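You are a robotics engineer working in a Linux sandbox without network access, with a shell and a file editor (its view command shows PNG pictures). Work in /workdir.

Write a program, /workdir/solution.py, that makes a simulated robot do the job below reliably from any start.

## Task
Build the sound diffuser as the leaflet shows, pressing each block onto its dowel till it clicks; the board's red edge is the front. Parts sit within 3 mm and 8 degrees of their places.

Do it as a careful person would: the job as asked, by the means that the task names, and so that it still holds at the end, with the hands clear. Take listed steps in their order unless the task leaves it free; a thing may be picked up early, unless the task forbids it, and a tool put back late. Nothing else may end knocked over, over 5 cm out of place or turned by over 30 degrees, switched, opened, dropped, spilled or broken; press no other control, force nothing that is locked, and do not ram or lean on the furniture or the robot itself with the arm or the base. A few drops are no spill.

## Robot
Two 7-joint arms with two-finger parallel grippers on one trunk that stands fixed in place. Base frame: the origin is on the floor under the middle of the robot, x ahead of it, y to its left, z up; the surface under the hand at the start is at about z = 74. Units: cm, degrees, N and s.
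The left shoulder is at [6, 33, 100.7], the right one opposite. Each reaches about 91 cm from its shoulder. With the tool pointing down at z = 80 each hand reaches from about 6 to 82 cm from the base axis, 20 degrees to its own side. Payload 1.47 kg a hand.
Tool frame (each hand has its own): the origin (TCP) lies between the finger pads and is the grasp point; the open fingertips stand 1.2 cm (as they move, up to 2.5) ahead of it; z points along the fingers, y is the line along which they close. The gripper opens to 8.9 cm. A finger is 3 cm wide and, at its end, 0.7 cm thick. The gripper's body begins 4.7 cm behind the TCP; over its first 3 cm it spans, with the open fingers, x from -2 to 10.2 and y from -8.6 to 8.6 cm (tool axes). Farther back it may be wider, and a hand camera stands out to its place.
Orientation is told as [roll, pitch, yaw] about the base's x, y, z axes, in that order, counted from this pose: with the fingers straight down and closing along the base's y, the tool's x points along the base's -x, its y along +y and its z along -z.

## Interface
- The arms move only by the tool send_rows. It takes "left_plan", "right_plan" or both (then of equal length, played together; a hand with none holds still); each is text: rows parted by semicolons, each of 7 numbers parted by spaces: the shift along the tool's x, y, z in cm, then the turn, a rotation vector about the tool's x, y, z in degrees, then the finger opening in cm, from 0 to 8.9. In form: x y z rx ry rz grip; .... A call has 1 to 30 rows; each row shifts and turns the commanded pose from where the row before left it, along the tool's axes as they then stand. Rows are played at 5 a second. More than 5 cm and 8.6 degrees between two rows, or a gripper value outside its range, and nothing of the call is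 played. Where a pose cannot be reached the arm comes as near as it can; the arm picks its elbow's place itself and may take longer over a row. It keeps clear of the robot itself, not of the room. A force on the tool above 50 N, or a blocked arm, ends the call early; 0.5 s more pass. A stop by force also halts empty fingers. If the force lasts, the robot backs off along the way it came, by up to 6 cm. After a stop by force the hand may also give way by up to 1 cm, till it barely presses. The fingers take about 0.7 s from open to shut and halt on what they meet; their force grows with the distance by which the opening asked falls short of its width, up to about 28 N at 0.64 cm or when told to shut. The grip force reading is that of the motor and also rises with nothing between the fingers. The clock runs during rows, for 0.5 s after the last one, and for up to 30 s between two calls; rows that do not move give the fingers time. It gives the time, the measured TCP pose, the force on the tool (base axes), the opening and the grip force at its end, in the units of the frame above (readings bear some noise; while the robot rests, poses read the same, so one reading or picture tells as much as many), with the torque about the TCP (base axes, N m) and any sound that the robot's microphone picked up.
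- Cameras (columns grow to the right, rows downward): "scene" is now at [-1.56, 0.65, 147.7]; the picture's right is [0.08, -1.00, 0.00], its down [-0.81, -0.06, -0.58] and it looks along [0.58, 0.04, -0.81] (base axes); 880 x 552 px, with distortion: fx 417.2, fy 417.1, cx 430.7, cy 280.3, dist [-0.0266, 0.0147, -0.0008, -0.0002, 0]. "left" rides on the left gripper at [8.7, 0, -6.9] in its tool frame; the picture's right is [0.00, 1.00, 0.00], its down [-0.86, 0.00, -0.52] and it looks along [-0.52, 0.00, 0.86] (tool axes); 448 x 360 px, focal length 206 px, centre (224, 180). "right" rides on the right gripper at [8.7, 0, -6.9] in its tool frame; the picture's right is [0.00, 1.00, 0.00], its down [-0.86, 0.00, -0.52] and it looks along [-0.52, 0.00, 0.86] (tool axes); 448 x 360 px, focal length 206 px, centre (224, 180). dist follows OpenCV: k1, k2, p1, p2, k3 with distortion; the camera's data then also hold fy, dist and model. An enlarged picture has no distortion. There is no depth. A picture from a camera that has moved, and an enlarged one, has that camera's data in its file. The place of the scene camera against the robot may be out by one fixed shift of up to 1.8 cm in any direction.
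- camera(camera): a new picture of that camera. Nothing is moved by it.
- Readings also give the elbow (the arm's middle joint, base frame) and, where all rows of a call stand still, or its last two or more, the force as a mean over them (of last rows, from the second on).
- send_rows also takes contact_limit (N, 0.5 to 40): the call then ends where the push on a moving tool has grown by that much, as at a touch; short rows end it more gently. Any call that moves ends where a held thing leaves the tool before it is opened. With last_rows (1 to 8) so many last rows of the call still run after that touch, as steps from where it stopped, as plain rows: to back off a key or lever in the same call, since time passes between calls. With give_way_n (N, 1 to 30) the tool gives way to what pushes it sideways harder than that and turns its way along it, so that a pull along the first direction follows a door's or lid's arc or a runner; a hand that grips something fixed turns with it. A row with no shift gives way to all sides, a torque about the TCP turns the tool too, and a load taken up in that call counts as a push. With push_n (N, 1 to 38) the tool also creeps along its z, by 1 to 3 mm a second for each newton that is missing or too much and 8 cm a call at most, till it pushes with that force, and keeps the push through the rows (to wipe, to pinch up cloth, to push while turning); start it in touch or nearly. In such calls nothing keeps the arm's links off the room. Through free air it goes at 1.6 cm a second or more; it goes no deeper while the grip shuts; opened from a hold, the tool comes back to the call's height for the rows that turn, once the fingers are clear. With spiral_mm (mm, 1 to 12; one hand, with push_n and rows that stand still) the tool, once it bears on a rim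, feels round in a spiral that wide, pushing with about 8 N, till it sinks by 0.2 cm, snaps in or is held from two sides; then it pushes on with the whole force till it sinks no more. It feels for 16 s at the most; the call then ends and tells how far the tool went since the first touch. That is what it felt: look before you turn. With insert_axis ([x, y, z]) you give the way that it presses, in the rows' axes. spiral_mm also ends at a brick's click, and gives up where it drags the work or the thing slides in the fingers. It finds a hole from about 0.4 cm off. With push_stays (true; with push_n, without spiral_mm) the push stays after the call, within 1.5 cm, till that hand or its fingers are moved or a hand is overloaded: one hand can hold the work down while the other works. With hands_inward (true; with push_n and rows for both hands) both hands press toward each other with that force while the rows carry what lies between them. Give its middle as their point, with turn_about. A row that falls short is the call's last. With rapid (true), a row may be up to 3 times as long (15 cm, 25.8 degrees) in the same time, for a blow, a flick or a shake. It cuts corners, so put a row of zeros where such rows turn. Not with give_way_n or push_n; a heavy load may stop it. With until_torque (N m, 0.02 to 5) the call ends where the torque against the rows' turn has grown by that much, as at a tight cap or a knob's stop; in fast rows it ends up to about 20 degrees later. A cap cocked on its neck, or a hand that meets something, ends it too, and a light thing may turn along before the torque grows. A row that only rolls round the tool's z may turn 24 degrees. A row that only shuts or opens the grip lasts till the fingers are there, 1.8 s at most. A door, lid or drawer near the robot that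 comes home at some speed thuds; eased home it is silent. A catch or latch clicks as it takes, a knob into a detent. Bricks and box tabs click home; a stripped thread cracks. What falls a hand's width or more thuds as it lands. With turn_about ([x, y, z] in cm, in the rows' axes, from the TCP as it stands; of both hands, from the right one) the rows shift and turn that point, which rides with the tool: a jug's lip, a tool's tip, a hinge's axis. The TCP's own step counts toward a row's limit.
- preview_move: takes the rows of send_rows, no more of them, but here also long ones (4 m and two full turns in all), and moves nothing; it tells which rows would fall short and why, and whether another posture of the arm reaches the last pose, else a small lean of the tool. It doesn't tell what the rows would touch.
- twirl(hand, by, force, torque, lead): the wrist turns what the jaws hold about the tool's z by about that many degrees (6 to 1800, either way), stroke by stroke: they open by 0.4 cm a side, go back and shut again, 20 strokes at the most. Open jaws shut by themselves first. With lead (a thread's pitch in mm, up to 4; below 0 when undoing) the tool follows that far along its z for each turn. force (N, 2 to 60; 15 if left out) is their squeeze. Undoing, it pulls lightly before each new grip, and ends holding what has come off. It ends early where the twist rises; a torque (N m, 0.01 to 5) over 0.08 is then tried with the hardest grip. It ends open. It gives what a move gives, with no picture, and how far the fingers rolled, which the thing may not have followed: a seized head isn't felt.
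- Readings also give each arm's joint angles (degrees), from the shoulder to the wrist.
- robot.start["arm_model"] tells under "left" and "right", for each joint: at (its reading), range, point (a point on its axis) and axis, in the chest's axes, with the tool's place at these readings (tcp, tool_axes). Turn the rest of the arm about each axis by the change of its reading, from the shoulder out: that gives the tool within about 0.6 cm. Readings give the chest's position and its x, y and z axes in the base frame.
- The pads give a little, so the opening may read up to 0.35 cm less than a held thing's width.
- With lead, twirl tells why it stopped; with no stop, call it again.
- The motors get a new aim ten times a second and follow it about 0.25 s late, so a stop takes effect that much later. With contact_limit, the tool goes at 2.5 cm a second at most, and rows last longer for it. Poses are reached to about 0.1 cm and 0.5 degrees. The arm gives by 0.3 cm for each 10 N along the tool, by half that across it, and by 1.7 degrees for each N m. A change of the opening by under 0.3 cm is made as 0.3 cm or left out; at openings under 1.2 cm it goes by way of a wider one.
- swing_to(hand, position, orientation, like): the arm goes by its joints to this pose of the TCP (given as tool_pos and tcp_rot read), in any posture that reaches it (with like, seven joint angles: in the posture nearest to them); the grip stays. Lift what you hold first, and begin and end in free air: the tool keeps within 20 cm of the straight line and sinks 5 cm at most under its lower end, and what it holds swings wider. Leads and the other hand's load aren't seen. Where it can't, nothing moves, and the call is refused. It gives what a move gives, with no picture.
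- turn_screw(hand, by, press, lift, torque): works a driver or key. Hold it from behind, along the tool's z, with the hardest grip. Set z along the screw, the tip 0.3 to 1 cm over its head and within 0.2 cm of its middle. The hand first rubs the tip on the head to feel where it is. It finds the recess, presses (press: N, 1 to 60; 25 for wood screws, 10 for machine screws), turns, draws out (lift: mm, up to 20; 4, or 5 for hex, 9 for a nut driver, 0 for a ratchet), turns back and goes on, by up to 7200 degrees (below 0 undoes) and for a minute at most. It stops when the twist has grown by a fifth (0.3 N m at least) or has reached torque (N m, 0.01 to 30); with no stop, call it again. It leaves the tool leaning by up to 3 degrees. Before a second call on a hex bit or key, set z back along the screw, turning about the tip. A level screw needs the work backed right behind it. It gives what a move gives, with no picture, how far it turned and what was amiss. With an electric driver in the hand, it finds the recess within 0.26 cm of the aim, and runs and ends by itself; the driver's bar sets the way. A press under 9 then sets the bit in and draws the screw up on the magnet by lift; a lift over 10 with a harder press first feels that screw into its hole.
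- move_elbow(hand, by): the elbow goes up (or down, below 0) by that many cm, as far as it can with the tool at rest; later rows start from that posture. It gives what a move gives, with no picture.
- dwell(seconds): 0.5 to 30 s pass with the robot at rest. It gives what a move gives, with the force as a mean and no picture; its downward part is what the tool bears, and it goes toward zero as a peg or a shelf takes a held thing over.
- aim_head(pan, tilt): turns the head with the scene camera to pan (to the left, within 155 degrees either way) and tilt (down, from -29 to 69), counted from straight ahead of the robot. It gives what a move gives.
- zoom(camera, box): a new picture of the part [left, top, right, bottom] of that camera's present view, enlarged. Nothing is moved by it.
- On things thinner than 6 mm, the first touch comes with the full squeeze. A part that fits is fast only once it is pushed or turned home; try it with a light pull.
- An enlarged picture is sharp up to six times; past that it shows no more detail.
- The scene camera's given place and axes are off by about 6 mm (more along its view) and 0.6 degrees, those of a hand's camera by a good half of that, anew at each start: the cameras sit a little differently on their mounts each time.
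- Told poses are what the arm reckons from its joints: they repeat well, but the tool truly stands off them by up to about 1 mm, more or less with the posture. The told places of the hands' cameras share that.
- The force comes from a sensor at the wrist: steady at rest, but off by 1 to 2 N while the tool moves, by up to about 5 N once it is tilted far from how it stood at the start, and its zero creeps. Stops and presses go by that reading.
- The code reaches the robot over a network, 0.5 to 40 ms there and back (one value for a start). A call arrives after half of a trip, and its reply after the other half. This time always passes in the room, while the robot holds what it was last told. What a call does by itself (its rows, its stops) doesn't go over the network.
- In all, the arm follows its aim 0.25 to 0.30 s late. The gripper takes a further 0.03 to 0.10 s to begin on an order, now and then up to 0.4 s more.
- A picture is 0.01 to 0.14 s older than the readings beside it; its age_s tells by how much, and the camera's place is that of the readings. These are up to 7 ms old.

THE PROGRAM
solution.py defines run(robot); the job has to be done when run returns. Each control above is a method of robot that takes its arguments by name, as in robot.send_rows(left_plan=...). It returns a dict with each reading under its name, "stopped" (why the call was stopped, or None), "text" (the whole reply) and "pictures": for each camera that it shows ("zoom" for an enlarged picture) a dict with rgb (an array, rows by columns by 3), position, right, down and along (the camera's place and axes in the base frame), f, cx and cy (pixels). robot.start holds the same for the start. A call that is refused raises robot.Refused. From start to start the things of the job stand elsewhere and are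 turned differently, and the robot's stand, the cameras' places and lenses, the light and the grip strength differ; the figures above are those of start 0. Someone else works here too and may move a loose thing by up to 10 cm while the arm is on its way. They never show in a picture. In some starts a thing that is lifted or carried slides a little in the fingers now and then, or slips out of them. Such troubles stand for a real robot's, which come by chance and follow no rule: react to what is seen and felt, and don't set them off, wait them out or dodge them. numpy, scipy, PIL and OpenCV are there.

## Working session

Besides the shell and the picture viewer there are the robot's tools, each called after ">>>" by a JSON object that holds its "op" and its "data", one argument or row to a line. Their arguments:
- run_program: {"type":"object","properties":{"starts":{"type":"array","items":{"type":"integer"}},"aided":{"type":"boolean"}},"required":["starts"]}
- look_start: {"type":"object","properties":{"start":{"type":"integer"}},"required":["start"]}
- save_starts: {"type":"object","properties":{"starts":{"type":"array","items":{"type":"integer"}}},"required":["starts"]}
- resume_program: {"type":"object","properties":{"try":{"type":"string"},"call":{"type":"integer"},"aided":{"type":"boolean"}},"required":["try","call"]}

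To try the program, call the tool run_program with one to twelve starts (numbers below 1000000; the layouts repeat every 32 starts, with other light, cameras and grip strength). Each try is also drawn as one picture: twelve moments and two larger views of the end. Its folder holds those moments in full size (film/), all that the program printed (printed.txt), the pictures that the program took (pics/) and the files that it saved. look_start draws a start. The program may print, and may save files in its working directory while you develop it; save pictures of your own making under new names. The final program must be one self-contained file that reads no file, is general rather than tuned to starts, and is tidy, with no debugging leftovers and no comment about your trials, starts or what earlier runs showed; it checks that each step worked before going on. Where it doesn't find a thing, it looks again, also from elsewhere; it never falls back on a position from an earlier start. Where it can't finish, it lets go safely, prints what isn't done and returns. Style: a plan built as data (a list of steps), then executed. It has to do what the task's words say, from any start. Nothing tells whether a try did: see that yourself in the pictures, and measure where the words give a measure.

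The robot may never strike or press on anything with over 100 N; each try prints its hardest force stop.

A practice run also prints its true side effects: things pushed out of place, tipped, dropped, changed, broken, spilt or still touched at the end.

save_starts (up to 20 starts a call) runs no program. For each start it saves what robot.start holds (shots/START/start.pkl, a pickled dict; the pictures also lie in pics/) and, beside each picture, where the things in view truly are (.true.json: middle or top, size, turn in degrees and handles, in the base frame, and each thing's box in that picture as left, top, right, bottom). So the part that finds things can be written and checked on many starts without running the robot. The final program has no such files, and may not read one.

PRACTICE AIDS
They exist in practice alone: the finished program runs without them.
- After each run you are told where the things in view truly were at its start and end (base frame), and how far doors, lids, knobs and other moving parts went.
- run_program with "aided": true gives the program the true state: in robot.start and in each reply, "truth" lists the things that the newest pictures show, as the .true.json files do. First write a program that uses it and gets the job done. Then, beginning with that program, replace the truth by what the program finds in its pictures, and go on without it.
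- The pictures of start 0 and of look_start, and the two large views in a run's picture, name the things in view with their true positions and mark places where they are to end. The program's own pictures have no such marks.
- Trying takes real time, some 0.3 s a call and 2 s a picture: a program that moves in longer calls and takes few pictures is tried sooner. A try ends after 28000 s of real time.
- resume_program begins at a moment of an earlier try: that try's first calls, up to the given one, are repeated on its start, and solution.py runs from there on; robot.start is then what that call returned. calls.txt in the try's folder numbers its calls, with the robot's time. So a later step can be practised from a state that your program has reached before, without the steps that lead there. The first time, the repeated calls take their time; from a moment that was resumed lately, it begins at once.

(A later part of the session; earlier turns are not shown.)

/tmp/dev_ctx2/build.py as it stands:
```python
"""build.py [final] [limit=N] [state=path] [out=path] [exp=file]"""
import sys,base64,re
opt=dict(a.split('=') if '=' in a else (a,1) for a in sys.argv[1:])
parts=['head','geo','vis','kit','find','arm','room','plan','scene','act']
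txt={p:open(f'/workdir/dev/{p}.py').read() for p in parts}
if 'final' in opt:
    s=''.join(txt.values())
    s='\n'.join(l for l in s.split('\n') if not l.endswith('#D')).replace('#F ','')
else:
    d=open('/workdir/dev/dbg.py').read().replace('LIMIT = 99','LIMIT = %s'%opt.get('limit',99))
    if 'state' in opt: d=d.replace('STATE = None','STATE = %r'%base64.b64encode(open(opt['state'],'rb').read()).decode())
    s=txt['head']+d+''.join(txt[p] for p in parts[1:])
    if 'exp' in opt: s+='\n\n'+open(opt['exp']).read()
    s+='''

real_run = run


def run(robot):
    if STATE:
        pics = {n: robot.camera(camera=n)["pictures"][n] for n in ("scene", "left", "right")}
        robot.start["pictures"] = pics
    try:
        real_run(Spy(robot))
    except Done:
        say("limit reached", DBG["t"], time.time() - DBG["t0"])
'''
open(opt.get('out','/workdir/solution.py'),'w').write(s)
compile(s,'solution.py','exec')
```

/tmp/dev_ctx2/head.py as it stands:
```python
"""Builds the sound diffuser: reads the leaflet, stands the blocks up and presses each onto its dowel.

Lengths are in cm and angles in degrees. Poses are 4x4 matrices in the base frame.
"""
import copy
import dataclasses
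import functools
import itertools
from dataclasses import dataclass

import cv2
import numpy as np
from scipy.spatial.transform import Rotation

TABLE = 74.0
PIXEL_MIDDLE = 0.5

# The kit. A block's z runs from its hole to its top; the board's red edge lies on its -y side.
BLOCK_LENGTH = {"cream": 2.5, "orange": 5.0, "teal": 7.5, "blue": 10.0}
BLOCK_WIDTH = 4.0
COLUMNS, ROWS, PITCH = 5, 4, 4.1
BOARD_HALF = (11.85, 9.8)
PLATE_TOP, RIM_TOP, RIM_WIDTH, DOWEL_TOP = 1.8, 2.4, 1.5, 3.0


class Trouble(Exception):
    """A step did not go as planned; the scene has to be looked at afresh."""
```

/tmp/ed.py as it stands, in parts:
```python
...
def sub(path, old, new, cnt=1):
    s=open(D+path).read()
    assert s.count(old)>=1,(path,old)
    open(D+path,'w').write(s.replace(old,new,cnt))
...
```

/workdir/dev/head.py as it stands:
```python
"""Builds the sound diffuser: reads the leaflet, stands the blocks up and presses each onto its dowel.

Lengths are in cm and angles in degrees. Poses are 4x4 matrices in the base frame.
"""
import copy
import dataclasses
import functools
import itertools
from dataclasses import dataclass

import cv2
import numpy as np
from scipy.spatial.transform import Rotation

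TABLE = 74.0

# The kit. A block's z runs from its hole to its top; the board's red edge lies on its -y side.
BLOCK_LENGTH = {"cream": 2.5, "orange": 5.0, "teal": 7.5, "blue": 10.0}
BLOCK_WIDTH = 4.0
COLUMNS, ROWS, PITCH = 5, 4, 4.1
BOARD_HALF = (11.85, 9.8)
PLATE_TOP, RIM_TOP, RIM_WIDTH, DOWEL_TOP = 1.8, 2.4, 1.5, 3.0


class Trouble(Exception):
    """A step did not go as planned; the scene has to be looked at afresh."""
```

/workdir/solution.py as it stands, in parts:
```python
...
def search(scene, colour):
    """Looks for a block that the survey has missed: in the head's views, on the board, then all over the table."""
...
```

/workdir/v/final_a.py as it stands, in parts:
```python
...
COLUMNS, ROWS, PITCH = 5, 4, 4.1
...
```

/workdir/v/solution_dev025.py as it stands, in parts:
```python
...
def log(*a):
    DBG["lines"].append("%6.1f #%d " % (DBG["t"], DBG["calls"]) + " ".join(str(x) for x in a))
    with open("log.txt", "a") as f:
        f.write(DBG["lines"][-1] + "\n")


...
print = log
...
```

View /workdir/v/m.png

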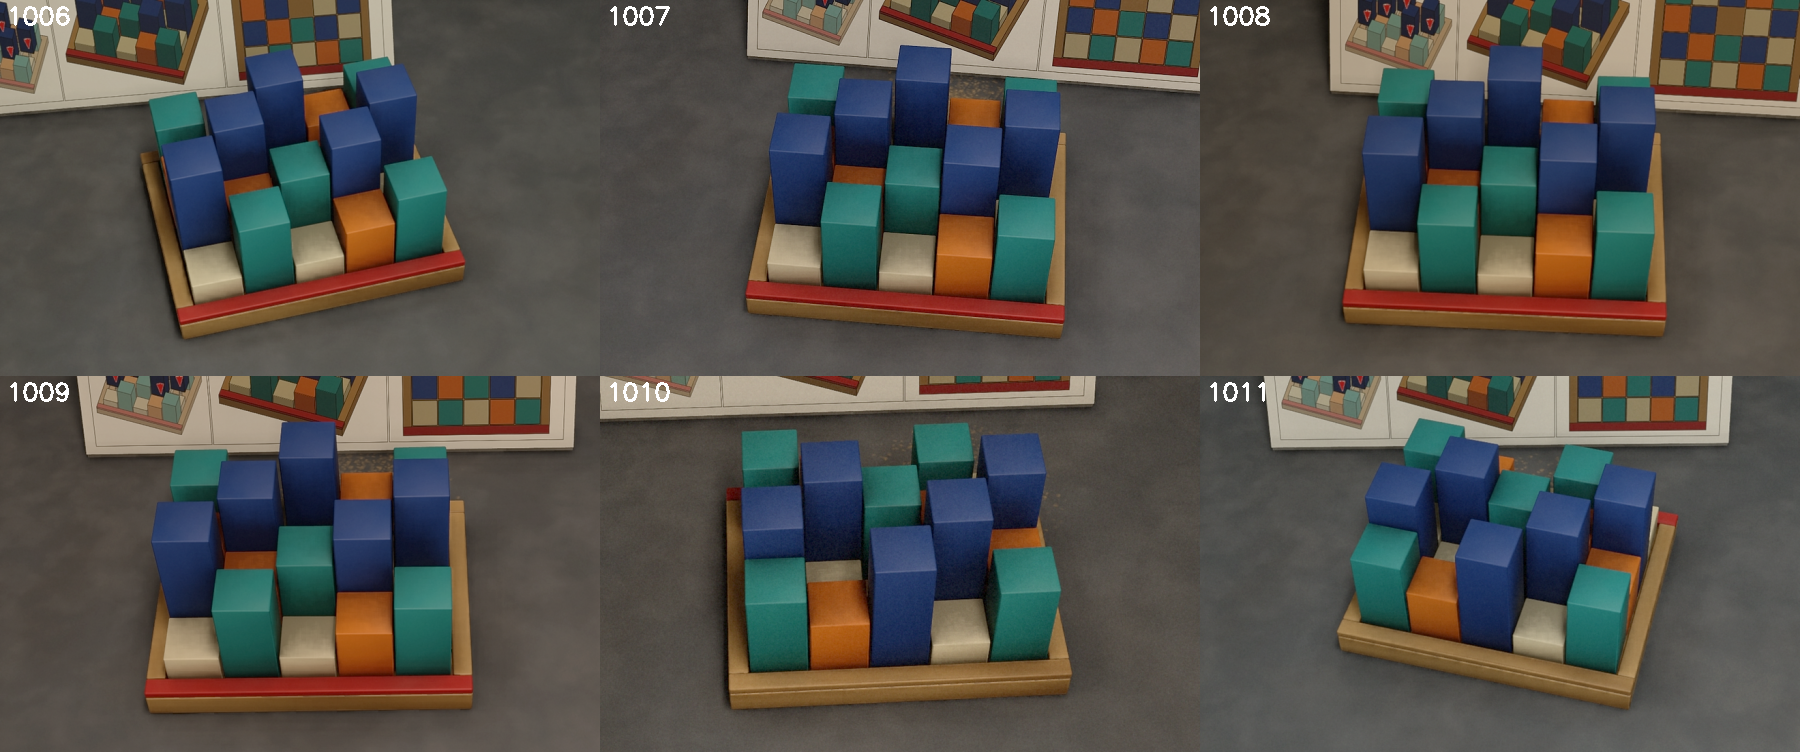

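View /workdir/v/m2.png

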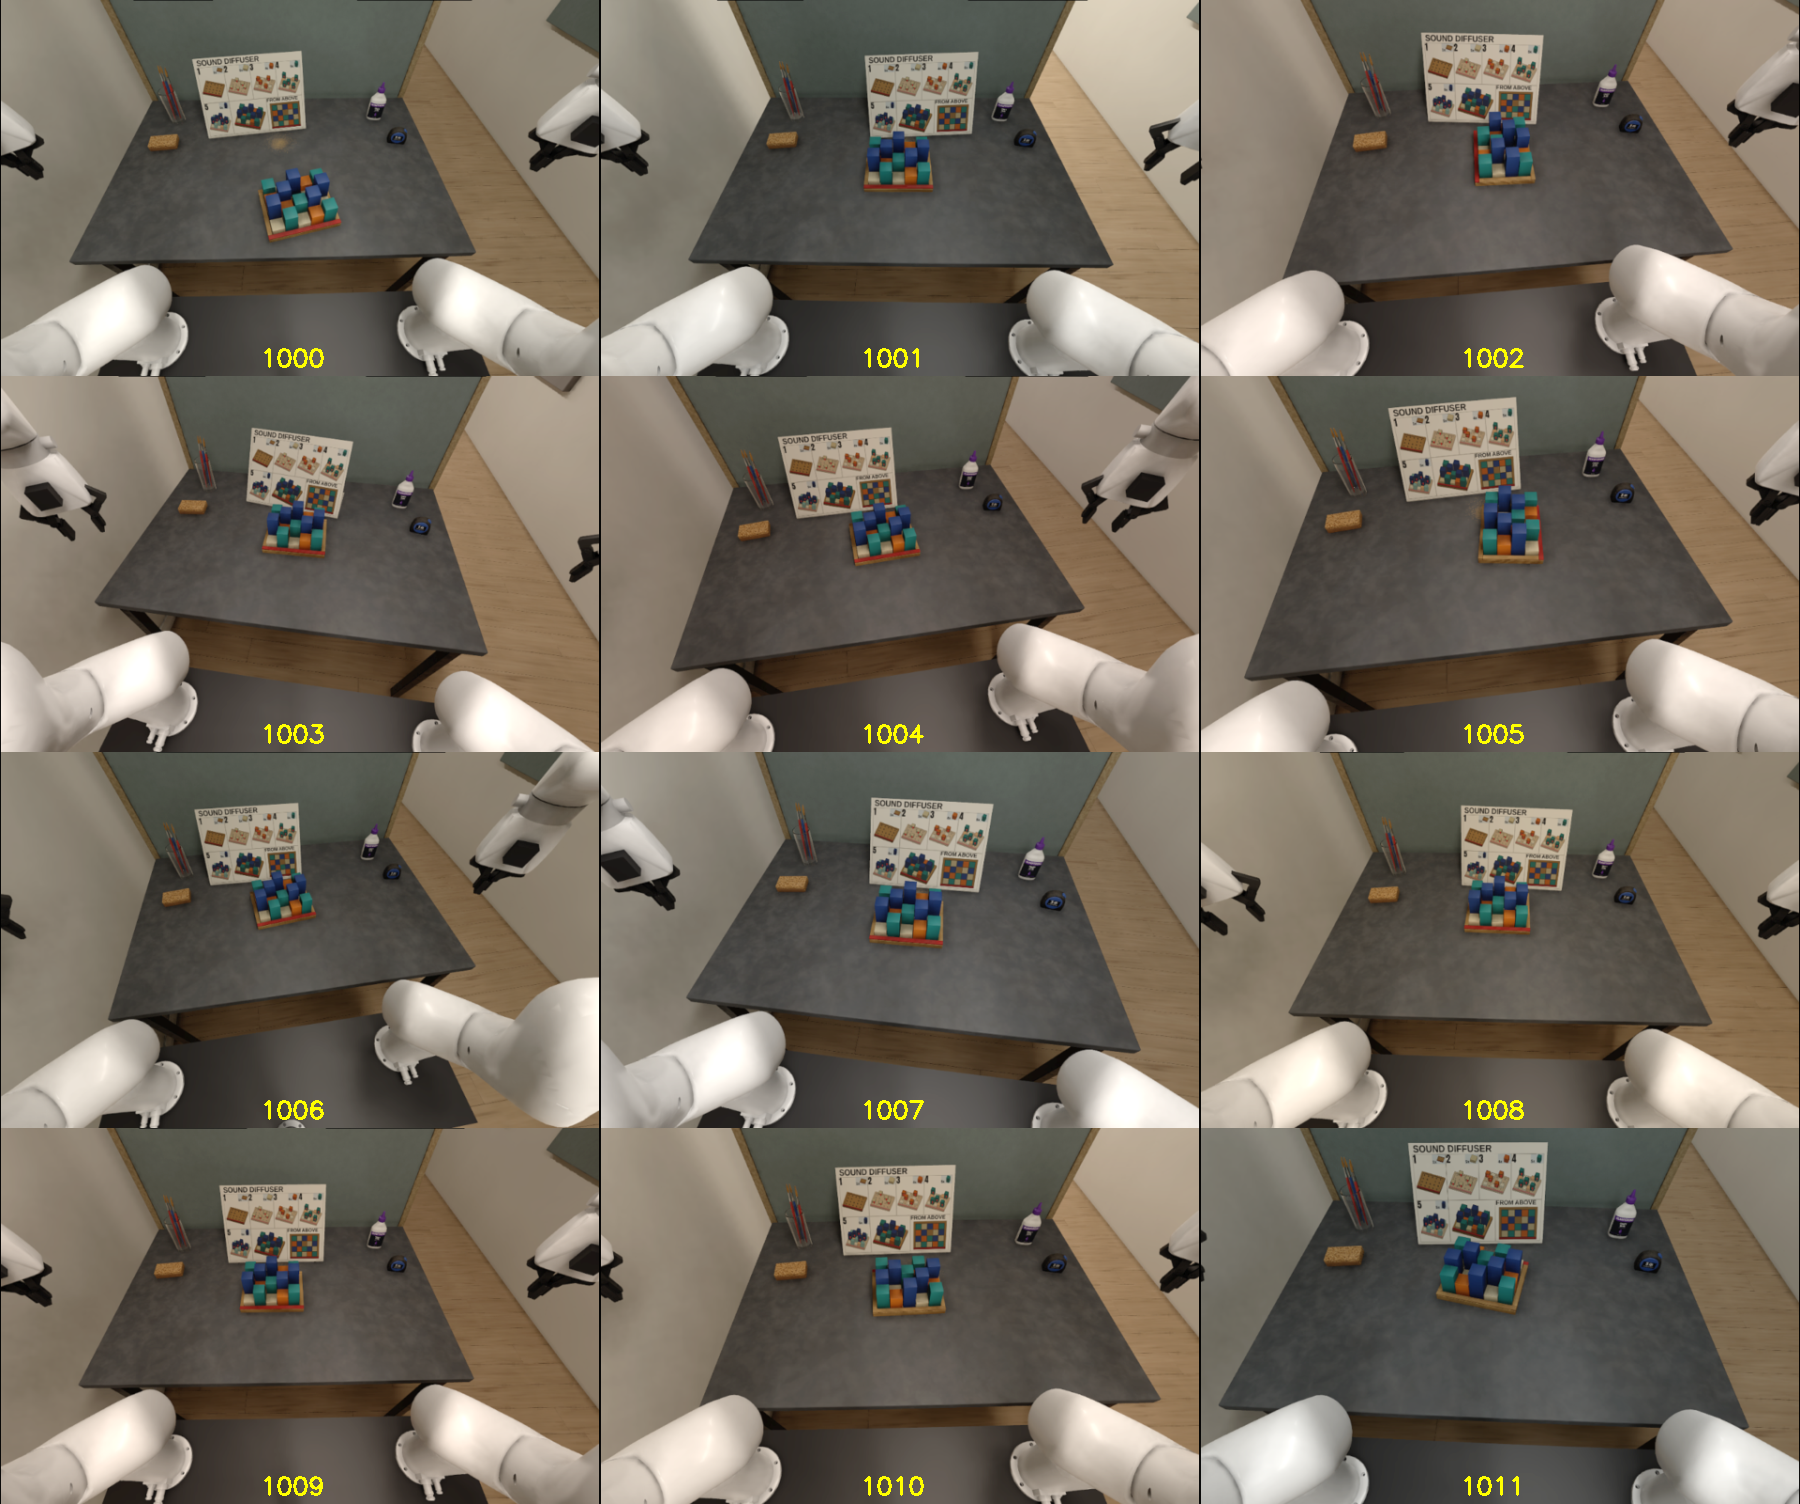

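```bash
cd /workdir; grep -n "PITCH" solution.py; cat > dev/measure.py <<'EOF'
import numpy as np
T={
1000:"44.2 -2.4 -77|c 44.1 -11.0 77.1 -167|c 36.2 4.3 77.1 -167|c 49.3 3.1 77.1 -167|c 38.1 -3.8 77.1 14|c 47.2 -5.9 77.1 104|o 41.2 1.2 78.3 14|o 51.2 -5.0 78.3 104|o 44.3 6.2 78.3 104|o 39.1 -7.9 78.3 -166|t 40.1 -11.9 79.6 104|t 42.2 -2.9 79.6 13|t 37.2 0.2 79.6 -166|t 48.3 7.2 79.6 13|t 52.2 -9.0 79.6 -167|b 43.2 -6.9 80.8 103",
1001:"62.3 0.2 -90|c 64.4 -4.0 77.1 1|c 56.1 0.1 77.1 90|c 68.5 4.4 77.1 89|c 56.0 8.5 77.1 -90|c 60.3 -8.2 77.1 -90|o 68.6 -3.9 78.3 -180|o 60.2 4.3 78.3 90|o 64.4 8.5 78.3 90|o 56.1 -4.0 78.3 90|t 56.1 4.3 79.6 -90|t 68.6 -8.1 79.6 90|t 56.1 -8.2 79.6 90|t 68.5 8.5 79.6 90|t 60.2 0.2 79.6 180|b 64.4 4.3 80.8 89",
1002:"61.7 -9.9 179|c 57.5 -11.8 77.1 -91|c 65.7 -16.2 77.1 -1|c 61.8 -3.6 77.1 178|c 53.4 -7.6 77.1 -91|o 65.9 -7.9 78.3 -1|o 57.6 -3.5 78.3 -2|o 57.4 -16.0 78.3 180|o 69.9 -12.1 78.3 179|t 53.5 -3.4 79.6 178|t 53.2 -15.9 79.6 179|t 69.9 -16.3 79.6 89|t 61.7 -7.8 79.6 88|t 66.0 -3.7 79.6 -1|b 57.6 -7.7 80.8 -1|b 65.8 -12.0 80.8 179",
1003:"71.2 9.8 -89|c 65.0 9.7 77.1 2|c 64.9 18.0 77.1 -179|c 73.4 5.7 77.1 -89|c 77.4 14.1 77.1 -89|o 77.6 5.7 78.3 -179|o 73.2 18.2 78.3 -89|o 69.1 13.9 78.3 -179|o 65.1 5.5 78.3 -179|t 77.6 1.6 79.6 -179|t 77.3 18.2 79.6 -88|t 69.2 9.8 79.6 -178|t 65.1 1.4 79.6 -179|t 64.9 13.9 79.6 1|b 77.5 9.9 80.8 -179|b 73.5 1.5 80.8 91",
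1004:"65.2 -7.0 -87|c 58.5 1.0 77.1 -177|c 63.6 -15.4 77.1 93|c 59.0 -7.3 77.1 -87|c 67.5 -11.0 77.1 93|o 62.9 -3.0 78.3 -87|o 66.9 1.4 78.3 3|o 71.7 -10.8 78.3 -177|o 59.2 -11.5 78.3 94|t 58.8 -3.2 79.6 -177|t 71.0 1.7 79.6 -87|t 63.2 -7.1 79.6 3|t 71.9 -15.0 79.6 -177|t 59.5 -15.7 79.6 93|b 62.7 1.2 80.8 -177|b 63.4 -11.3 80.8 -87",
1005:"65.1 -13.2 -8|c 56.0 -18.2 77.1 -98|c 64.2 -19.3 77.1 -99|c 73.1 -16.4 77.1 -98|c 61.9 -6.4 77.1 82|c 69.5 -11.7 77.1 -98|o 68.3 -19.9 78.3 -98|o 70.1 -7.6 78.3 172|o 57.2 -9.9 78.3 82|o 60.7 -14.6 78.3 82|t 74.2 -8.2 79.6 -98|t 57.8 -5.8 79.6 172|t 64.8 -15.2 79.6 -8|t 60.1 -18.7 79.6 171|t 72.5 -20.5 79.6 -98|b 56.6 -14.0 80.8 -98",
1006:"66.1 -7.2 -83|c 59.9 -7.9 77.1 -83|c 65.0 -15.7 77.1 -173|c 68.7 -11.0 77.1 7|c 59.0 0.4 77.1 -174|o 67.2 1.3 78.3 97|o 72.8 -10.6 78.3 -173|o 63.6 -3.3 78.3 -174|o 60.4 -12.0 78.3 -83|t 73.3 -14.7 79.6 97|t 60.9 -16.1 79.6 97|t 59.5 -3.7 79.6 -174|t 64.1 -7.4 79.6 96|t 71.4 1.8 79.6 96|b 63.1 0.9 80.8 -83|b 69.2 -15.2 80.8 96",
1007:"63.1 5.6 -89|c 56.8 5.6 77.1 91|c 61.1 -2.7 77.1 2|c 56.7 13.9 77.1 1|c 69.3 9.9 77.1 90|o 56.9 1.4 78.3 1|o 69.4 1.6 78.3 -179|o 65.0 14.0 78.3 1|o 60.9 9.8 78.3 -89|t 61.0 5.6 79.6 -179|t 56.8 9.7 79.6 -179|t 69.2 14.1 79.6 91|t 56.9 -2.8 79.6 -89|t 69.4 -2.6 79.6 -89|b 60.9 13.9 80.8 1|b 61.1 1.5 80.8 0",
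1008:"68.7 0.4 -92|c 66.3 -7.9 77.1 88|c 62.7 8.9 77.1 -92|c 75.0 4.3 77.1 -92|c 62.4 0.6 77.1 178|o 74.8 -4.0 78.3 178|o 66.7 4.6 78.3 -92|o 71.0 8.6 78.3 -2|o 62.3 -3.6 78.3 88|t 66.6 0.4 79.6 -92|t 74.6 -8.2 79.6 179|t 75.2 8.5 79.6 88|t 62.6 4.7 79.6 -2|t 62.2 -7.8 79.6 -91|b 66.5 -3.7 80.8 -92|b 66.9 8.7 80.8 178",
1009:"64.4 7.5 -90|c 66.5 3.3 77.1 0|c 58.1 7.5 77.1 179|c 62.3 -0.8 77.1 90|c 58.2 15.8 77.1 90|c 70.6 11.6 77.1 -90|o 62.3 11.6 78.3 0|o 66.5 15.8 78.3 -91|o 70.6 3.3 78.3 -180|o 58.1 3.3 78.3 -90|t 62.3 7.5 79.6 180|t 70.6 15.8 79.6 -180|t 58.1 -0.8 79.6 89|t 70.6 -0.9 79.6 1|t 58.2 11.6 79.6 179|b 70.6 7.5 80.8 -90",
1010:"61.7 -5.0 92|c 63.4 3.3 77.1 92|c 55.6 -9.4 77.1 92|c 59.4 -1.0 77.1 92|c 68.2 -13.1 77.1 92|o 67.7 -0.7 78.3 -88|o 63.9 -9.1 78.3 -178|o 55.3 -1.1 78.3 -178|o 59.9 -13.4 78.3 2|t 55.7 -13.6 79.6 2|t 68.0 -9.0 79.6 -178|t 55.1 3.0 79.6 92|t 63.7 -5.0 79.6 92|t 67.6 3.5 79.6 92|b 59.7 -9.3 80.8 -178|b 64.0 -13.3 80.8 -178",
1011:"63.8 6.2 78|c 69.9 4.9 77.1 77|c 62.6 10.7 77.1 168|c 67.5 13.9 77.1 -13|c 56.8 3.4 77.1 168|c 68.1 -3.2 77.1 169|o 64.9 1.7 78.3 -102|o 70.7 9.0 78.3 -102|o 60.0 -1.5 78.3 -102|o 58.5 11.6 78.3 -102|t 69.0 0.8 79.6 78|t 65.8 5.8 79.6 -12|t 59.4 15.7 79.6 -13|t 55.9 -0.6 79.6 169|t 71.6 13.0 79.6 167|b 66.7 9.8 80.8 -102"}
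P=["ctcot","botbc","ob.cb","tcbot"];Z=dict(c=77.05,o=78.3,t=79.55,b=80.8);G=[];L=[]
for s,t in T.items():
    p=t.split('|');x,y,a=map(float,p[0].split());c,n=np.cos(np.radians(a)),np.sin(np.radians(a));ok=True;e=[];r=[];g=[];l=[]
    for q in p[1:]:
        k,*v=q.split();X,Y,z,w=map(float,v);u=np.array([c*(X-x)+n*(Y-y),-n*(X-x)+c*(Y-y)])
        ij=np.round(u/4.15+(2,1.5)).astype(int);ok&=P[ij[1]][ij[0]]==k and abs(z-Z[k])<0.06;g.append(ij-(2,1.5));l.append(u);r.append(abs((w-a+45)%90-45))
    g,l=np.array(g),np.array(l);G+=list(g);L+=list(l)
    print(s,'colour/height ok',ok,'worst mm at pitch 4.10: %.1f, 4.15: %.1f'%tuple(10*np.linalg.norm(l-g*pp,axis=1).max() for pp in (4.1,4.15)),'worst deg',max(r))
G,L=np.array(G),np.array(L);print('fitted pitch',(G*L).sum(0)/(G*G).sum(0))
EOF
python dev/measure.py
```

```text
20:COLUMNS, ROWS, PITCH = 5, 4, 4.1
397:    return PITCH * (np.array(cell) - ((COLUMNS - 1) / 2, (ROWS - 1) / 2))
1000 colour/height ok True worst mm at pitch 4.10: 2.3, 4.15: 1.5 worst deg 1.0
1001 colour/height ok True worst mm at pitch 4.10: 2.1, 4.15: 1.2 worst deg 1.0
1002 colour/height ok True worst mm at pitch 4.10: 2.3, 4.15: 1.3 worst deg 1.0
1003 colour/height ok True worst mm at pitch 4.10: 2.1, 4.15: 1.2 worst deg 1.0
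1004 colour/height ok True worst mm at pitch 4.10: 2.1, 4.15: 1.2 worst deg 1.0
1005 colour/height ok True worst mm at pitch 4.10: 1.7, 4.15: 1.0 worst deg 1.0
1006 colour/height ok True worst mm at pitch 4.10: 2.2, 4.15: 1.6 worst deg 1.0
1007 colour/height ok True worst mm at pitch 4.10: 2.3, 4.15: 1.3 worst deg 1.0
1008 colour/height ok True worst mm at pitch 4.10: 2.3, 4.15: 1.2 worst deg 1.0
1009 colour/height ok True worst mm at pitch 4.10: 2.1, 4.15: 1.0 worst deg 1.0
1010 colour/height ok True worst mm at pitch 4.10: 2.4, 4.15: 1.2 worst deg 0.0
1011 colour/height ok True worst mm at pitch 4.10: 2.2, 4.15: 0.9 worst deg 1.0
fitted pitch [4.16074179 4.15624954]
```

```bash
cd /workdir; python - <<'EOF'
import glob,re,collections,numpy as np
n=collections.Counter();co=collections.Counter()
for f in glob.glob('runs/02[45]_*/log.txt')+glob.glob('runs/019_*/log.txt')+glob.glob('runs/02[12]_*/log.txt'):
    cell=None
    for l in open(f):
        m=re.search(r'== press on the (\w+) block in column (\d), row (\d)',l)
        if m: cell=(int(m[2]),int(m[3]));n[cell]+=1
        if ' coax r' in l: co[cell]+=1
print('coaxing circles per block, back row first')
for r in (4,3,2,1): print(' '.join('%5.2f'%(co[c,r]/n[c,r]) if n[c,r] else '    .' for c in range(1,6)))
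print(sum(n.values()),sum(co.values()))
EOF
sed -n 385,411p solution.py
```

```text
coaxing circles per block, back row first
 1.00  2.00  0.40  1.12  1.14
 0.62  1.20     .  1.25  1.20
 0.40  0.88  0.71  0.80  0.62
 2.38  1.33  1.75  0.50  1.50
130 843
    c, d = a - RIM_WIDTH, b - RIM_WIDTH
    spans = [(-a, -b, a, -d), (-a, d, a, b), (-a, -d, -c, d), (c, -d, a, d)]
    return [Box.between((x0, y0, PLATE_TOP), (x1, y1, RIM_TOP)) for x0, y0, x1, y1 in spans]


RIM = rim_bars()
PLATE = Box.between((-BOARD_HALF[0], -BOARD_HALF[1], 0), (*BOARD_HALF, PLATE_TOP))
CELLS = list(itertools.product(range(COLUMNS), range(ROWS)))


def cell_xy(cell):
    """Columns count from the left and rows from the front."""
    return PITCH * (np.array(cell) - ((COLUMNS - 1) / 2, (ROWS - 1) / 2))


def seat(cell, colour):
    return frame((*cell_xy(cell), PLATE_TOP + BLOCK_LENGTH[colour] / 2))


def seated_boxes(placed):
    return [box for cell, colour in placed.items() for box in moved(block_shape(colour), seat(cell, colour))]


DOWELS = [Box.between((*(cell_xy(c) - 0.4), PLATE_TOP), (*(cell_xy(c) + 0.4), DOWEL_TOP)) for c in CELLS]


# ---------------------------------------------------------------- finding things
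```

```bash
cd /workdir; python - <<'EOF'
exec(open('dev/ed.py').read())
sub('head.py','COLUMNS, ROWS, PITCH = 5, 4, 4.1','COLUMNS, ROWS, PITCH = 5, 4, 4.15')
EOF
python dev/build.py final; diff v/final_a.py solution.py; python dev/lint.py solution.py; cp solution.py v/final_b.py; md5sum solution.py
```

```text
20c20
< COLUMNS, ROWS, PITCH = 5, 4, 4.1
---
> COLUMNS, ROWS, PITCH = 5, 4, 4.15
unused def run
a32258a08ec3b162b313b6c92fe48128  solution.py
```

>>> {"op": "run_program", "data": {
  "starts": [1012,1013,1014,1015,1016,1017]
}}

```text
start 1012: the program ran to its end; ended at 1749 s after 1255 calls; force stops 0; side effects: none; picture: runs/028_start1012/film.png
truly, at the start (base frame, cm): diffuser board middle [66.8, -1.4, 75.5], turned 162.0 degrees; cream diffuser block middle [58.6, 21.8, 75.2], turned 21.0 degrees; cream diffuser block middle [66.4, 31.4, 75.2], turned -52.0 degrees; cream diffuser block middle [58.0, 43.5, 75.2], turned -90.0 degrees; cream diffuser block middle [40.5, 29.4, 75.2], turned 177.0 degrees; cream diffuser block middle [39.7, 10.9, 75.2], turned 35.0 degrees; orange diffuser block middle [67.1, -43.2, 76.0], turned -123.0 degrees; orange diffuser block middle [75.1, -23.8, 76.0], turned 6.0 degrees; orange diffuser block middle [42.6, -1.0, 76.0], turned -151.0 degrees; orange diffuser block middle [37.4, -9.2, 76.0], turned 33.0 degrees; teal diffuser block middle [80.2, 29.1, 76.0], turned 115.0 degrees; teal diffuser block middle [53.5, 31.2, 76.0], turned 107.0 degrees; teal diffuser block middle [47.7, 47.5, 76.0], turned -168.0 degrees; teal diffuser block middle [66.2, 39.8, 76.0], turned 45.0 degrees; teal diffuser block middle [66.9, 52.8, 76.0], turned 74.0 degrees; blue diffuser block middle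 [71.9, 18.7, 76.0], turned -171.0 degrees
truly, at the end (base frame, cm): diffuser board middle [66.4, -2.1, 75.5], turned 163.0 degrees; cream diffuser block middle [76.2, 1.4, 77.1], turned -17.0 degrees; cream diffuser block middle [61.8, -2.8, 77.1], turned -17.0 degrees; cream diffuser block middle [68.3, 3.9, 77.1], turned -107.0 degrees; cream diffuser block middle [59.1, 2.4, 77.1], turned 163.0 degrees; cream diffuser block middle [68.5, -9.3, 77.1], turned 73.0 degrees; orange diffuser block middle [64.3, 5.1, 78.3], turned -108.0 degrees; orange diffuser block middle [60.6, -6.8, 78.3], turned -18.0 degrees; orange diffuser block middle [71.0, -1.3, 78.3], turned 163.0 degrees; orange diffuser block middle [73.8, -6.5, 78.3], turned 163.0 degrees; teal diffuser block middle [56.6, -5.5, 79.6], turned -107.0 degrees; teal diffuser block middle [72.5, -10.5, 79.6], turned -17.0 degrees; teal diffuser block middle [67.1, -0.1, 79.6], turned -108.0 degrees; teal diffuser block middle [60.4, 6.4, 79.6], turned -107.0 degrees; teal diffuser block middle [72.3, 2.6, 79.6], turned -107.0 degrees; blue diffuser block middle [64.6, -8.0, 80.8], turned -17.0 degrees
Trouble with 'press on the teal block in column 1, row 4 from the front': the teal block is not where it was.

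start 1013: the program ran to its end; ended at 1678 s after 1274 calls; force stops 0; side effects: none; picture: runs/028_start1013/film.png
truly, at the start (base frame, cm): diffuser board middle [46.3, 4.5, 75.5], turned -170.0 degrees; cream diffuser block middle [52.7, 21.9, 75.2], turned 26.0 degrees; cream diffuser block middle [36.5, 47.9, 75.2], turned 20.0 degrees; cream diffuser block middle [60.3, 30.2, 75.2], turned -167.0 degrees; cream diffuser block middle [59.0, 57.8, 75.2], turned -77.0 degrees; cream diffuser block middle [67.5, 1.5, 75.2], turned 31.0 degrees; orange diffuser block middle [53.9, -13.1, 76.0], turned -164.0 degrees; orange diffuser block middle [56.2, -29.0, 76.0], turned 150.0 degrees; orange diffuser block middle [47.8, -23.4, 76.0], turned 55.0 degrees; orange diffuser block middle [47.7, -36.6, 76.0], turned -36.0 degrees; teal diffuser block middle [67.8, 31.1, 76.0], turned 61.0 degrees; teal diffuser block middle [54.9, 46.2, 76.0], turned -168.0 degrees; teal diffuser block middle [64.6, 41.5, 76.0], turned -10.0 degrees; teal diffuser block middle [70.0, 19.1, 76.0], turned -164.0 degrees; teal diffuser block middle [39.1, 31.2, 76.0], turned 90.0 degrees; blue diffuser block middle [77.4, -22.4, 76.0], turned 165.0 degrees
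truly, at the end (base frame, cm): diffuser board middle [44.6, 4.6, 75.5], turned -169.0 degrees; cream diffuser block middle [40.9, 1.7, 77.1], turned -79.0 degrees; cream diffuser block middle [49.9, -0.7, 77.1], turned -79.0 degrees; cream diffuser block middle [43.4, 10.7, 77.1], turned -170.0 degrees; cream diffuser block middle [51.5, 12.3, 77.1], turned -80.0 degrees; cream diffuser block middle [36.0, 5.0, 77.1], turned 101.0 degrees; orange diffuser block middle [39.3, 9.9, 78.3], turned -168.0 degrees; orange diffuser block middle [41.7, -2.4, 78.3], turned -79.0 degrees; orange diffuser block middle [48.3, 7.4, 78.3], turned -169.0 degrees; orange diffuser block middle [53.1, 4.2, 78.3], turned 101.0 degrees; teal diffuser block middle [44.2, 6.6, 79.6], turned -169.0 degrees; teal diffuser block middle [47.4, 11.5, 79.6], turned -169.0 degrees; teal diffuser block middle [35.2, 9.1, 79.6], turned 11.0 degrees; teal diffuser block middle [37.6, -3.2, 79.6], turned -169.0 degrees; teal diffuser block middle [53.9, 0.1, 79.6], turned -79.0 degrees; blue diffuser block middle [40.1, 5.8, 80.8], turned -79.0 degrees
Trouble with 'press on the orange block in column 2, row 2 from the front': stopped (left hand): the held thing left the tool; the commanded pose is now the measured one.
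Trouble with 'press on the blue block in column 2, row 3 from the front': stopped (right hand): the held thing left the tool; the commanded pose is now the measured one.
Trouble with 'press on the blue block in column 5, row 3 from the front': the blue block's hole is at its other end.

start 1014: the program ran to its end; ended at 1737 s after 1305 calls; force stops 0; side effects: none; picture: runs/028_start1014/film.png
truly, at the start (base frame, cm): diffuser board middle [65.4, 3.3, 75.5], turned -3.0 degrees; cream diffuser block middle [68.8, 35.3, 75.2], turned 69.0 degrees; cream diffuser block middle [65.3, 55.8, 75.2], turned -85.0 degrees; cream diffuser block middle [66.1, 20.4, 75.2], turned -63.0 degrees; cream diffuser block middle [47.3, 46.4, 75.2], turned 155.0 degrees; cream diffuser block middle [45.5, 33.7, 75.2], turned 89.0 degrees; orange diffuser block middle [65.4, -38.3, 76.0], turned 16.0 degrees; orange diffuser block middle [64.2, -15.6, 76.0], turned -118.0 degrees; orange diffuser block middle [41.7, -13.5, 76.0], turned -66.0 degrees; orange diffuser block middle [58.9, -50.5, 76.0], turned -80.0 degrees; teal diffuser block middle [78.4, -14.5, 76.0], turned 144.0 degrees; teal diffuser block middle [47.8, 21.9, 76.0], turned 13.0 degrees; teal diffuser block middle [58.0, 23.4, 76.0], turned 127.0 degrees; teal diffuser block middle [72.1, 45.4, 76.0], turned 178.0 degrees; teal diffuser block middle [60.2, 45.9, 76.0], turned 179.0 degrees; blue diffuser block middle [60.8, -25.9, 76.0], turned 57.0 degrees
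truly, at the end (base frame, cm): diffuser board middle [65.1, 4.0, 75.5], turned -4.0 degrees; cream diffuser block middle [69.4, 5.7, 77.1], turned 84.0 degrees; cream diffuser block middle [73.2, 1.3, 77.1], turned -94.0 degrees; cream diffuser block middle [56.3, -1.6, 77.1], turned -93.0 degrees; cream diffuser block middle [64.6, -2.2, 77.1], turned 176.0 degrees; cream diffuser block middle [61.4, 10.5, 77.1], turned 86.0 degrees; orange diffuser block middle [57.0, 6.7, 78.3], turned -94.0 degrees; orange diffuser block middle [60.8, 2.2, 78.3], turned -94.0 degrees; orange diffuser block middle [69.7, 9.9, 78.3], turned -94.0 degrees; orange diffuser block middle [68.8, -2.6, 78.3], turned 176.0 degrees; teal diffuser block middle [57.3, 10.9, 79.6], turned -94.0 degrees; teal diffuser block middle [73.9, 9.6, 79.6], turned -95.0 degrees; teal diffuser block middle [72.9, -2.9, 79.6], turned -95.0 degrees; teal diffuser block middle [60.5, -1.9, 79.6], turned -94.0 degrees; teal diffuser block middle [64.9, 1.9, 79.6], turned -94.0 degrees; blue diffuser block middle [69.1, 1.6, 80.8], turned -5.0 degrees
Trouble with 'press on the orange block in column 4, row 4 from the front': the orange block does not go onto its dowel.
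Trouble with 'press on the teal block in column 1, row 4 from the front': stopped (right hand): the held thing left the tool; the commanded pose is now the measured one.
Trouble with 'press on the blue block in column 1, row 2 from the front': the blue block is not square between the fingers.

start 1015: the program ran to its end; ended at 1531 s after 1161 calls; force stops 0; side effects: sky block12 on the floor; sky block13 on the floor; picture: runs/028_start1015/film.png
truly, at the start (base frame, cm): diffuser board middle [57.5, 9.7, 75.5], turned 93.0 degrees; cream diffuser block middle [62.7, 63.1, 75.2], turned 78.0 degrees; cream diffuser block middle [61.6, 42.9, 75.2], turned 152.0 degrees; cream diffuser block middle [41.2, 62.5, 75.2], turned 39.0 degrees; cream diffuser block middle [41.8, 17.4, 75.2], turned -138.0 degrees; cream diffuser block middle [38.7, 3.3, 75.2], turned -33.0 degrees; orange diffuser block middle [59.8, -12.0, 76.0], turned 59.0 degrees; orange diffuser block middle [45.4, -19.5, 76.0], turned 155.0 degrees; orange diffuser block middle [35.4, -15.6, 76.0], turned -168.0 degrees; orange diffuser block middle [57.3, -27.3, 76.0], turned -154.0 degrees; teal diffuser block middle [58.5, 29.0, 76.0], turned -106.0 degrees; teal diffuser block middle [44.3, 50.7, 76.0], turned -43.0 degrees; teal diffuser block middle [39.7, 30.2, 76.0], turned 78.0 degrees; teal diffuser block middle [38.3, 40.3, 76.0], turned 155.0 degrees; teal diffuser block middle [51.0, 40.9, 76.0], turned 167.0 degrees; blue diffuser block middle [69.9, -18.3, 76.0], turned -99.0 degrees
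truly, at the end (base frame, cm): diffuser board middle [57.0, 10.6, 75.5], turned 93.0 degrees; cream diffuser block middle [50.9, 6.1, 77.1], turned 3.0 degrees; cream diffuser block middle [58.6, 19.0, 77.1], turned -177.0 degrees; cream diffuser block middle [63.2, 10.9, 77.1], turned 3.0 degrees; cream diffuser block middle [54.7, 14.7, 77.1], turned -87.0 degrees; cream diffuser block middle [63.6, 2.6, 77.1], turned 3.0 degrees; orange diffuser block middle [50.5, 14.5, 78.3], turned -88.0 degrees; orange diffuser block middle [59.2, 6.6, 78.3], turned -177.0 degrees; orange diffuser block middle [55.3, 2.2, 78.3], turned 94.0 degrees; orange diffuser block middle [63.0, 15.1, 78.3], turned -87.0 degrees; teal diffuser block middle [62.8, 19.2, 79.6], turned 92.0 degrees; teal diffuser block middle [59.0, 10.7, 79.6], turned 3.0 degrees; teal diffuser block middle [63.4, 6.8, 79.6], turned -88.0 degrees; teal diffuser block middle [37.1, -3.6, 2.0], turned -8.0 degrees; blue diffuser block middle [69.9, -18.3, 76.0], turned -99.0 degrees; blue diffuser block middle [78.1, -30.2, 76.0], turned 76.0 degrees
Trouble with 'press on the teal block in column 2, row 1 from the front': the teal block is not where it was.
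Trouble with 'press on the teal block in column 5, row 1 from the front': the teal block's hole is at its other end.
Trouble with 'press on the teal block in column 5, row 1 from the front': the teal block is not where it was.
Trouble with 'press on the teal block in column 1, row 4 from the front': no teal block can be brought to its dowel.
Trouble with 'press on the teal block in column 1, row 4 from the front': no teal block can be brought to its dowel.
Trouble with 'press on the teal block in column 1, row 4 from the front': no teal block can be brought to its dowel.
Trouble with 'press on the teal block in column 1, row 4 from the front': no teal block can be brought to its dowel.
Trouble with 'press on the teal block in column 1, row 4 from the front': no teal block can be brought to its dowel.
Trouble with 'press on the teal block in column 1, row 4 from the front': no teal block can be brought to its dowel.
Trouble with 'press on the teal block in column 1, row 4 from the front': no teal block can be brought to its dowel.
Trouble with 'press on the teal block in column 1, row 4 from the front': no teal block can be brought to its dowel.
Trouble with 'press on the teal block in column 1, row 4 from the front': no teal block can be brought to its dowel.
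Trouble with 'press on the teal block in column 1, row 4 from the front': no teal block can be brought to its dowel.
Not done: press on the teal block in column 1, row 4 from the front.
Not done: press on the teal block in column 5, row 4 from the front.
Not done: press on the blue block in column 1, row 2 from the front.
Not done: press on the blue block in column 4, row 2 from the front.
Not done: press on the blue block in column 2, row 3 from the front.
Not done: press on the blue block in column 5, row 3 from the front.
Not done: press on the blue block in column 3, row 4 from the front.
Not done: take the hands clear and compare the work with the leaflet.

start 1016: the program ran to its end; ended at 1634 s after 1241 calls; force stops 0; side effects: none; picture: runs/028_start1016/film.png
truly, at the start (base frame, cm): diffuser board middle [54.2, 5.1, 75.5], turned -177.0 degrees; cream diffuser block middle [44.4, 59.4, 75.2], turned 101.0 degrees; cream diffuser block middle [47.5, 50.9, 75.2], turned 110.0 degrees; cream diffuser block middle [71.7, 13.9, 75.2], turned -88.0 degrees; cream diffuser block middle [52.1, 40.1, 75.2], turned 147.0 degrees; cream diffuser block middle [58.8, 32.3, 75.2], turned -135.0 degrees; orange diffuser block middle [73.8, -3.6, 76.0], turned 51.0 degrees; orange diffuser block middle [68.4, -40.7, 76.0], turned 96.0 degrees; orange diffuser block middle [71.1, -12.2, 76.0], turned 32.0 degrees; orange diffuser block middle [72.2, -28.4, 76.0], turned -79.0 degrees; teal diffuser block middle [77.0, 27.9, 76.0], turned -122.0 degrees; teal diffuser block middle [45.2, 25.2, 76.0], turned 67.0 degrees; teal diffuser block middle [35.7, 44.2, 76.0], turned 82.0 degrees; teal diffuser block middle [65.6, 21.5, 76.0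], turned 47.0 degrees; teal diffuser block middle [63.6, 44.6, 76.0], turned -56.0 degrees; blue diffuser block middle [37.8, -18.9, 76.0], turned 38.0 degrees
truly, at the end (base frame, cm): diffuser board middle [53.5, 4.5, 75.5], turned -176.0 degrees; cream diffuser block middle [61.4, 11.3, 77.1], turned 94.0 degrees; cream diffuser block middle [58.1, -1.4, 77.1], turned 94.0 degrees; cream diffuser block middle [45.1, 6.1, 77.1], turned -176.0 degrees; cream diffuser block middle [53.1, 10.8, 77.1], turned -177.0 degrees; cream diffuser block middle [49.5, 2.2, 77.1], turned -176.0 degrees; orange diffuser block middle [49.0, 10.5, 78.3], turned 3.0 degrees; orange diffuser block middle [62.0, 3.0, 78.3], turned -86.0 degrees; orange diffuser block middle [57.5, 6.9, 78.3], turned -176.0 degrees; orange diffuser block middle [49.8, -2.0, 78.3], turned 94.0 degrees; teal diffuser block middle [44.8, 10.2, 79.6], turned 4.0 degrees; teal diffuser block middle [57.3, 11.0, 79.6], turned -86.0 degrees; teal diffuser block middle [62.2, -1.2, 79.6], turned -86.0 degrees; teal diffuser block middle [45.6, -2.2, 79.6], turned -86.0 degrees; teal diffuser block middle [53.4, 6.6, 79.6], turned 3.0 degrees; blue diffuser block middle [49.2, 6.3, 80.8], turned -87.0 degrees
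Trouble with 'press on the blue block in column 1, row 2 from the front': stopped (left hand): the held thing left the tool; the commanded pose is now the measured one.

start 1017: the program ran to its end; ended at 1624 s after 1195 calls; force stops 0; side effects: none; picture: runs/028_start1017/film.png
truly, at the start (base frame, cm): diffuser board middle [66.4, 1.8, 75.5], turned -94.0 degrees; cream diffuser block middle [56.7, 40.5, 75.2], turned 13.0 degrees; cream diffuser block middle [45.3, 50.3, 75.2], turned 41.0 degrees; cream diffuser block middle [69.4, 26.0, 75.2], turned -67.0 degrees; cream diffuser block middle [83.5, 27.9, 75.2], turned -178.0 degrees; cream diffuser block middle [59.3, 24.8, 75.2], turned -50.0 degrees; orange diffuser block middle [73.0, -35.2, 76.0], turned -109.0 degrees; orange diffuser block middle [73.3, -15.2, 76.0], turned -105.0 degrees; orange diffuser block middle [47.7, -11.7, 76.0], turned 157.0 degrees; orange diffuser block middle [58.6, -55.1, 76.0], turned -22.0 degrees; teal diffuser block middle [78.9, 20.0, 76.0], turned 106.0 degrees; teal diffuser block middle [45.3, 10.4, 76.0], turned -124.0 degrees; teal diffuser block middle [40.8, 26.9, 76.0], turned 121.0 degrees; teal diffuser block middle [49.7, 20.8, 76.0], turned 105.0 degrees; teal diffuser block middle [46.6, 39.2, 76.0], turned -166.0 degrees; blue diffuser block middle [37.6, -29.1, 76.0], turned -97.0 degrees
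truly, at the end (base frame, cm): diffuser board middle [65.8, 3.0, 75.5], turned -94.0 degrees; cream diffuser block middle [72.3, 6.7, 77.1], turned -4.0 degrees; cream diffuser block middle [60.2, 11.7, 77.1], turned -4.0 degrees; cream diffuser block middle [59.6, 3.4, 77.1], turned -93.0 degrees; cream diffuser block middle [67.6, -1.3, 77.1], turned -94.0 degrees; orange diffuser block middle [64.0, 7.3, 78.3], turned 86.0 degrees; orange diffuser block middle [59.3, -0.8, 78.3], turned 86.0 degrees; orange diffuser block middle [71.7, -1.6, 78.3], turned 176.0 degrees; orange diffuser block middle [68.5, 11.1, 78.3], turned 176.0 degrees; teal diffuser block middle [59.0, -4.9, 79.6], turned -94.0 degrees; teal diffuser block middle [71.5, -5.8, 79.6], turned 176.0 degrees; teal diffuser block middle [72.6, 10.8, 79.6], turned -95.0 degrees; teal diffuser block middle [59.9, 7.5, 79.6], turned -93.0 degrees; teal diffuser block middle [63.7, 3.1, 79.6], turned 86.0 degrees; blue diffuser block middle [72.0, 2.5, 80.8], turned 176.0 degrees; blue diffuser block middle [63.4, -1.0, 80.8], turned -4.0 degrees
```

```bash
cd /workdir; ls runs/028_start1015/film; ls runs/028_start1015/pics | grep scene.png | sort -n | tr '\n' ' '; wc -l runs/028_start1015/calls.txt; cat runs/028_start1015/pics/000_scene.json | head -30
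```

```text
00_0s.png
01_54s.png
02_120s.png
03_222s.png
04_402s.png
05_549s.png
06_722s.png
07_904s.png
08_1120s.png
09_1259s.png
10_1392s.png
11_1531s.png
000_scene.png 005_scene.png 007_scene.png 009_scene.png 034_scene.png 036_scene.png 038_scene.png 064_scene.png 066_scene.png 068_scene.png 071_scene.png 128_scene.png 170_scene.png 217_scene.png 261_scene.png 303_scene.png 374_scene.png 459_scene.png 523_scene.png 607_scene.png 634_scene.png 690_scene.png 702_scene.png 735_scene.png 798_scene.png 858_scene.png 893_scene.png 928_scene.png 963_scene.png 998_scene.png 1033_scene.png 1068_scene.png 1103_scene.png 1138_scene.png 1173_scene.png 1157 runs/028_start1015/calls.txt
{"position": [-1.78, 1.28, 147.54], "right": [0.1509, -0.9886, 0.0], "down": [-0.8141, -0.1243, -0.5673], "along": [0.5608, 0.0856, -0.8235], "f": 399.3, "cx": 430.7, "cy": 280.3, "fy": 399.2, "dist": [-0.0266, 0.0147, -0.0008, -0.0002, 0], "model": "radial", "age_s": 0.112}
```

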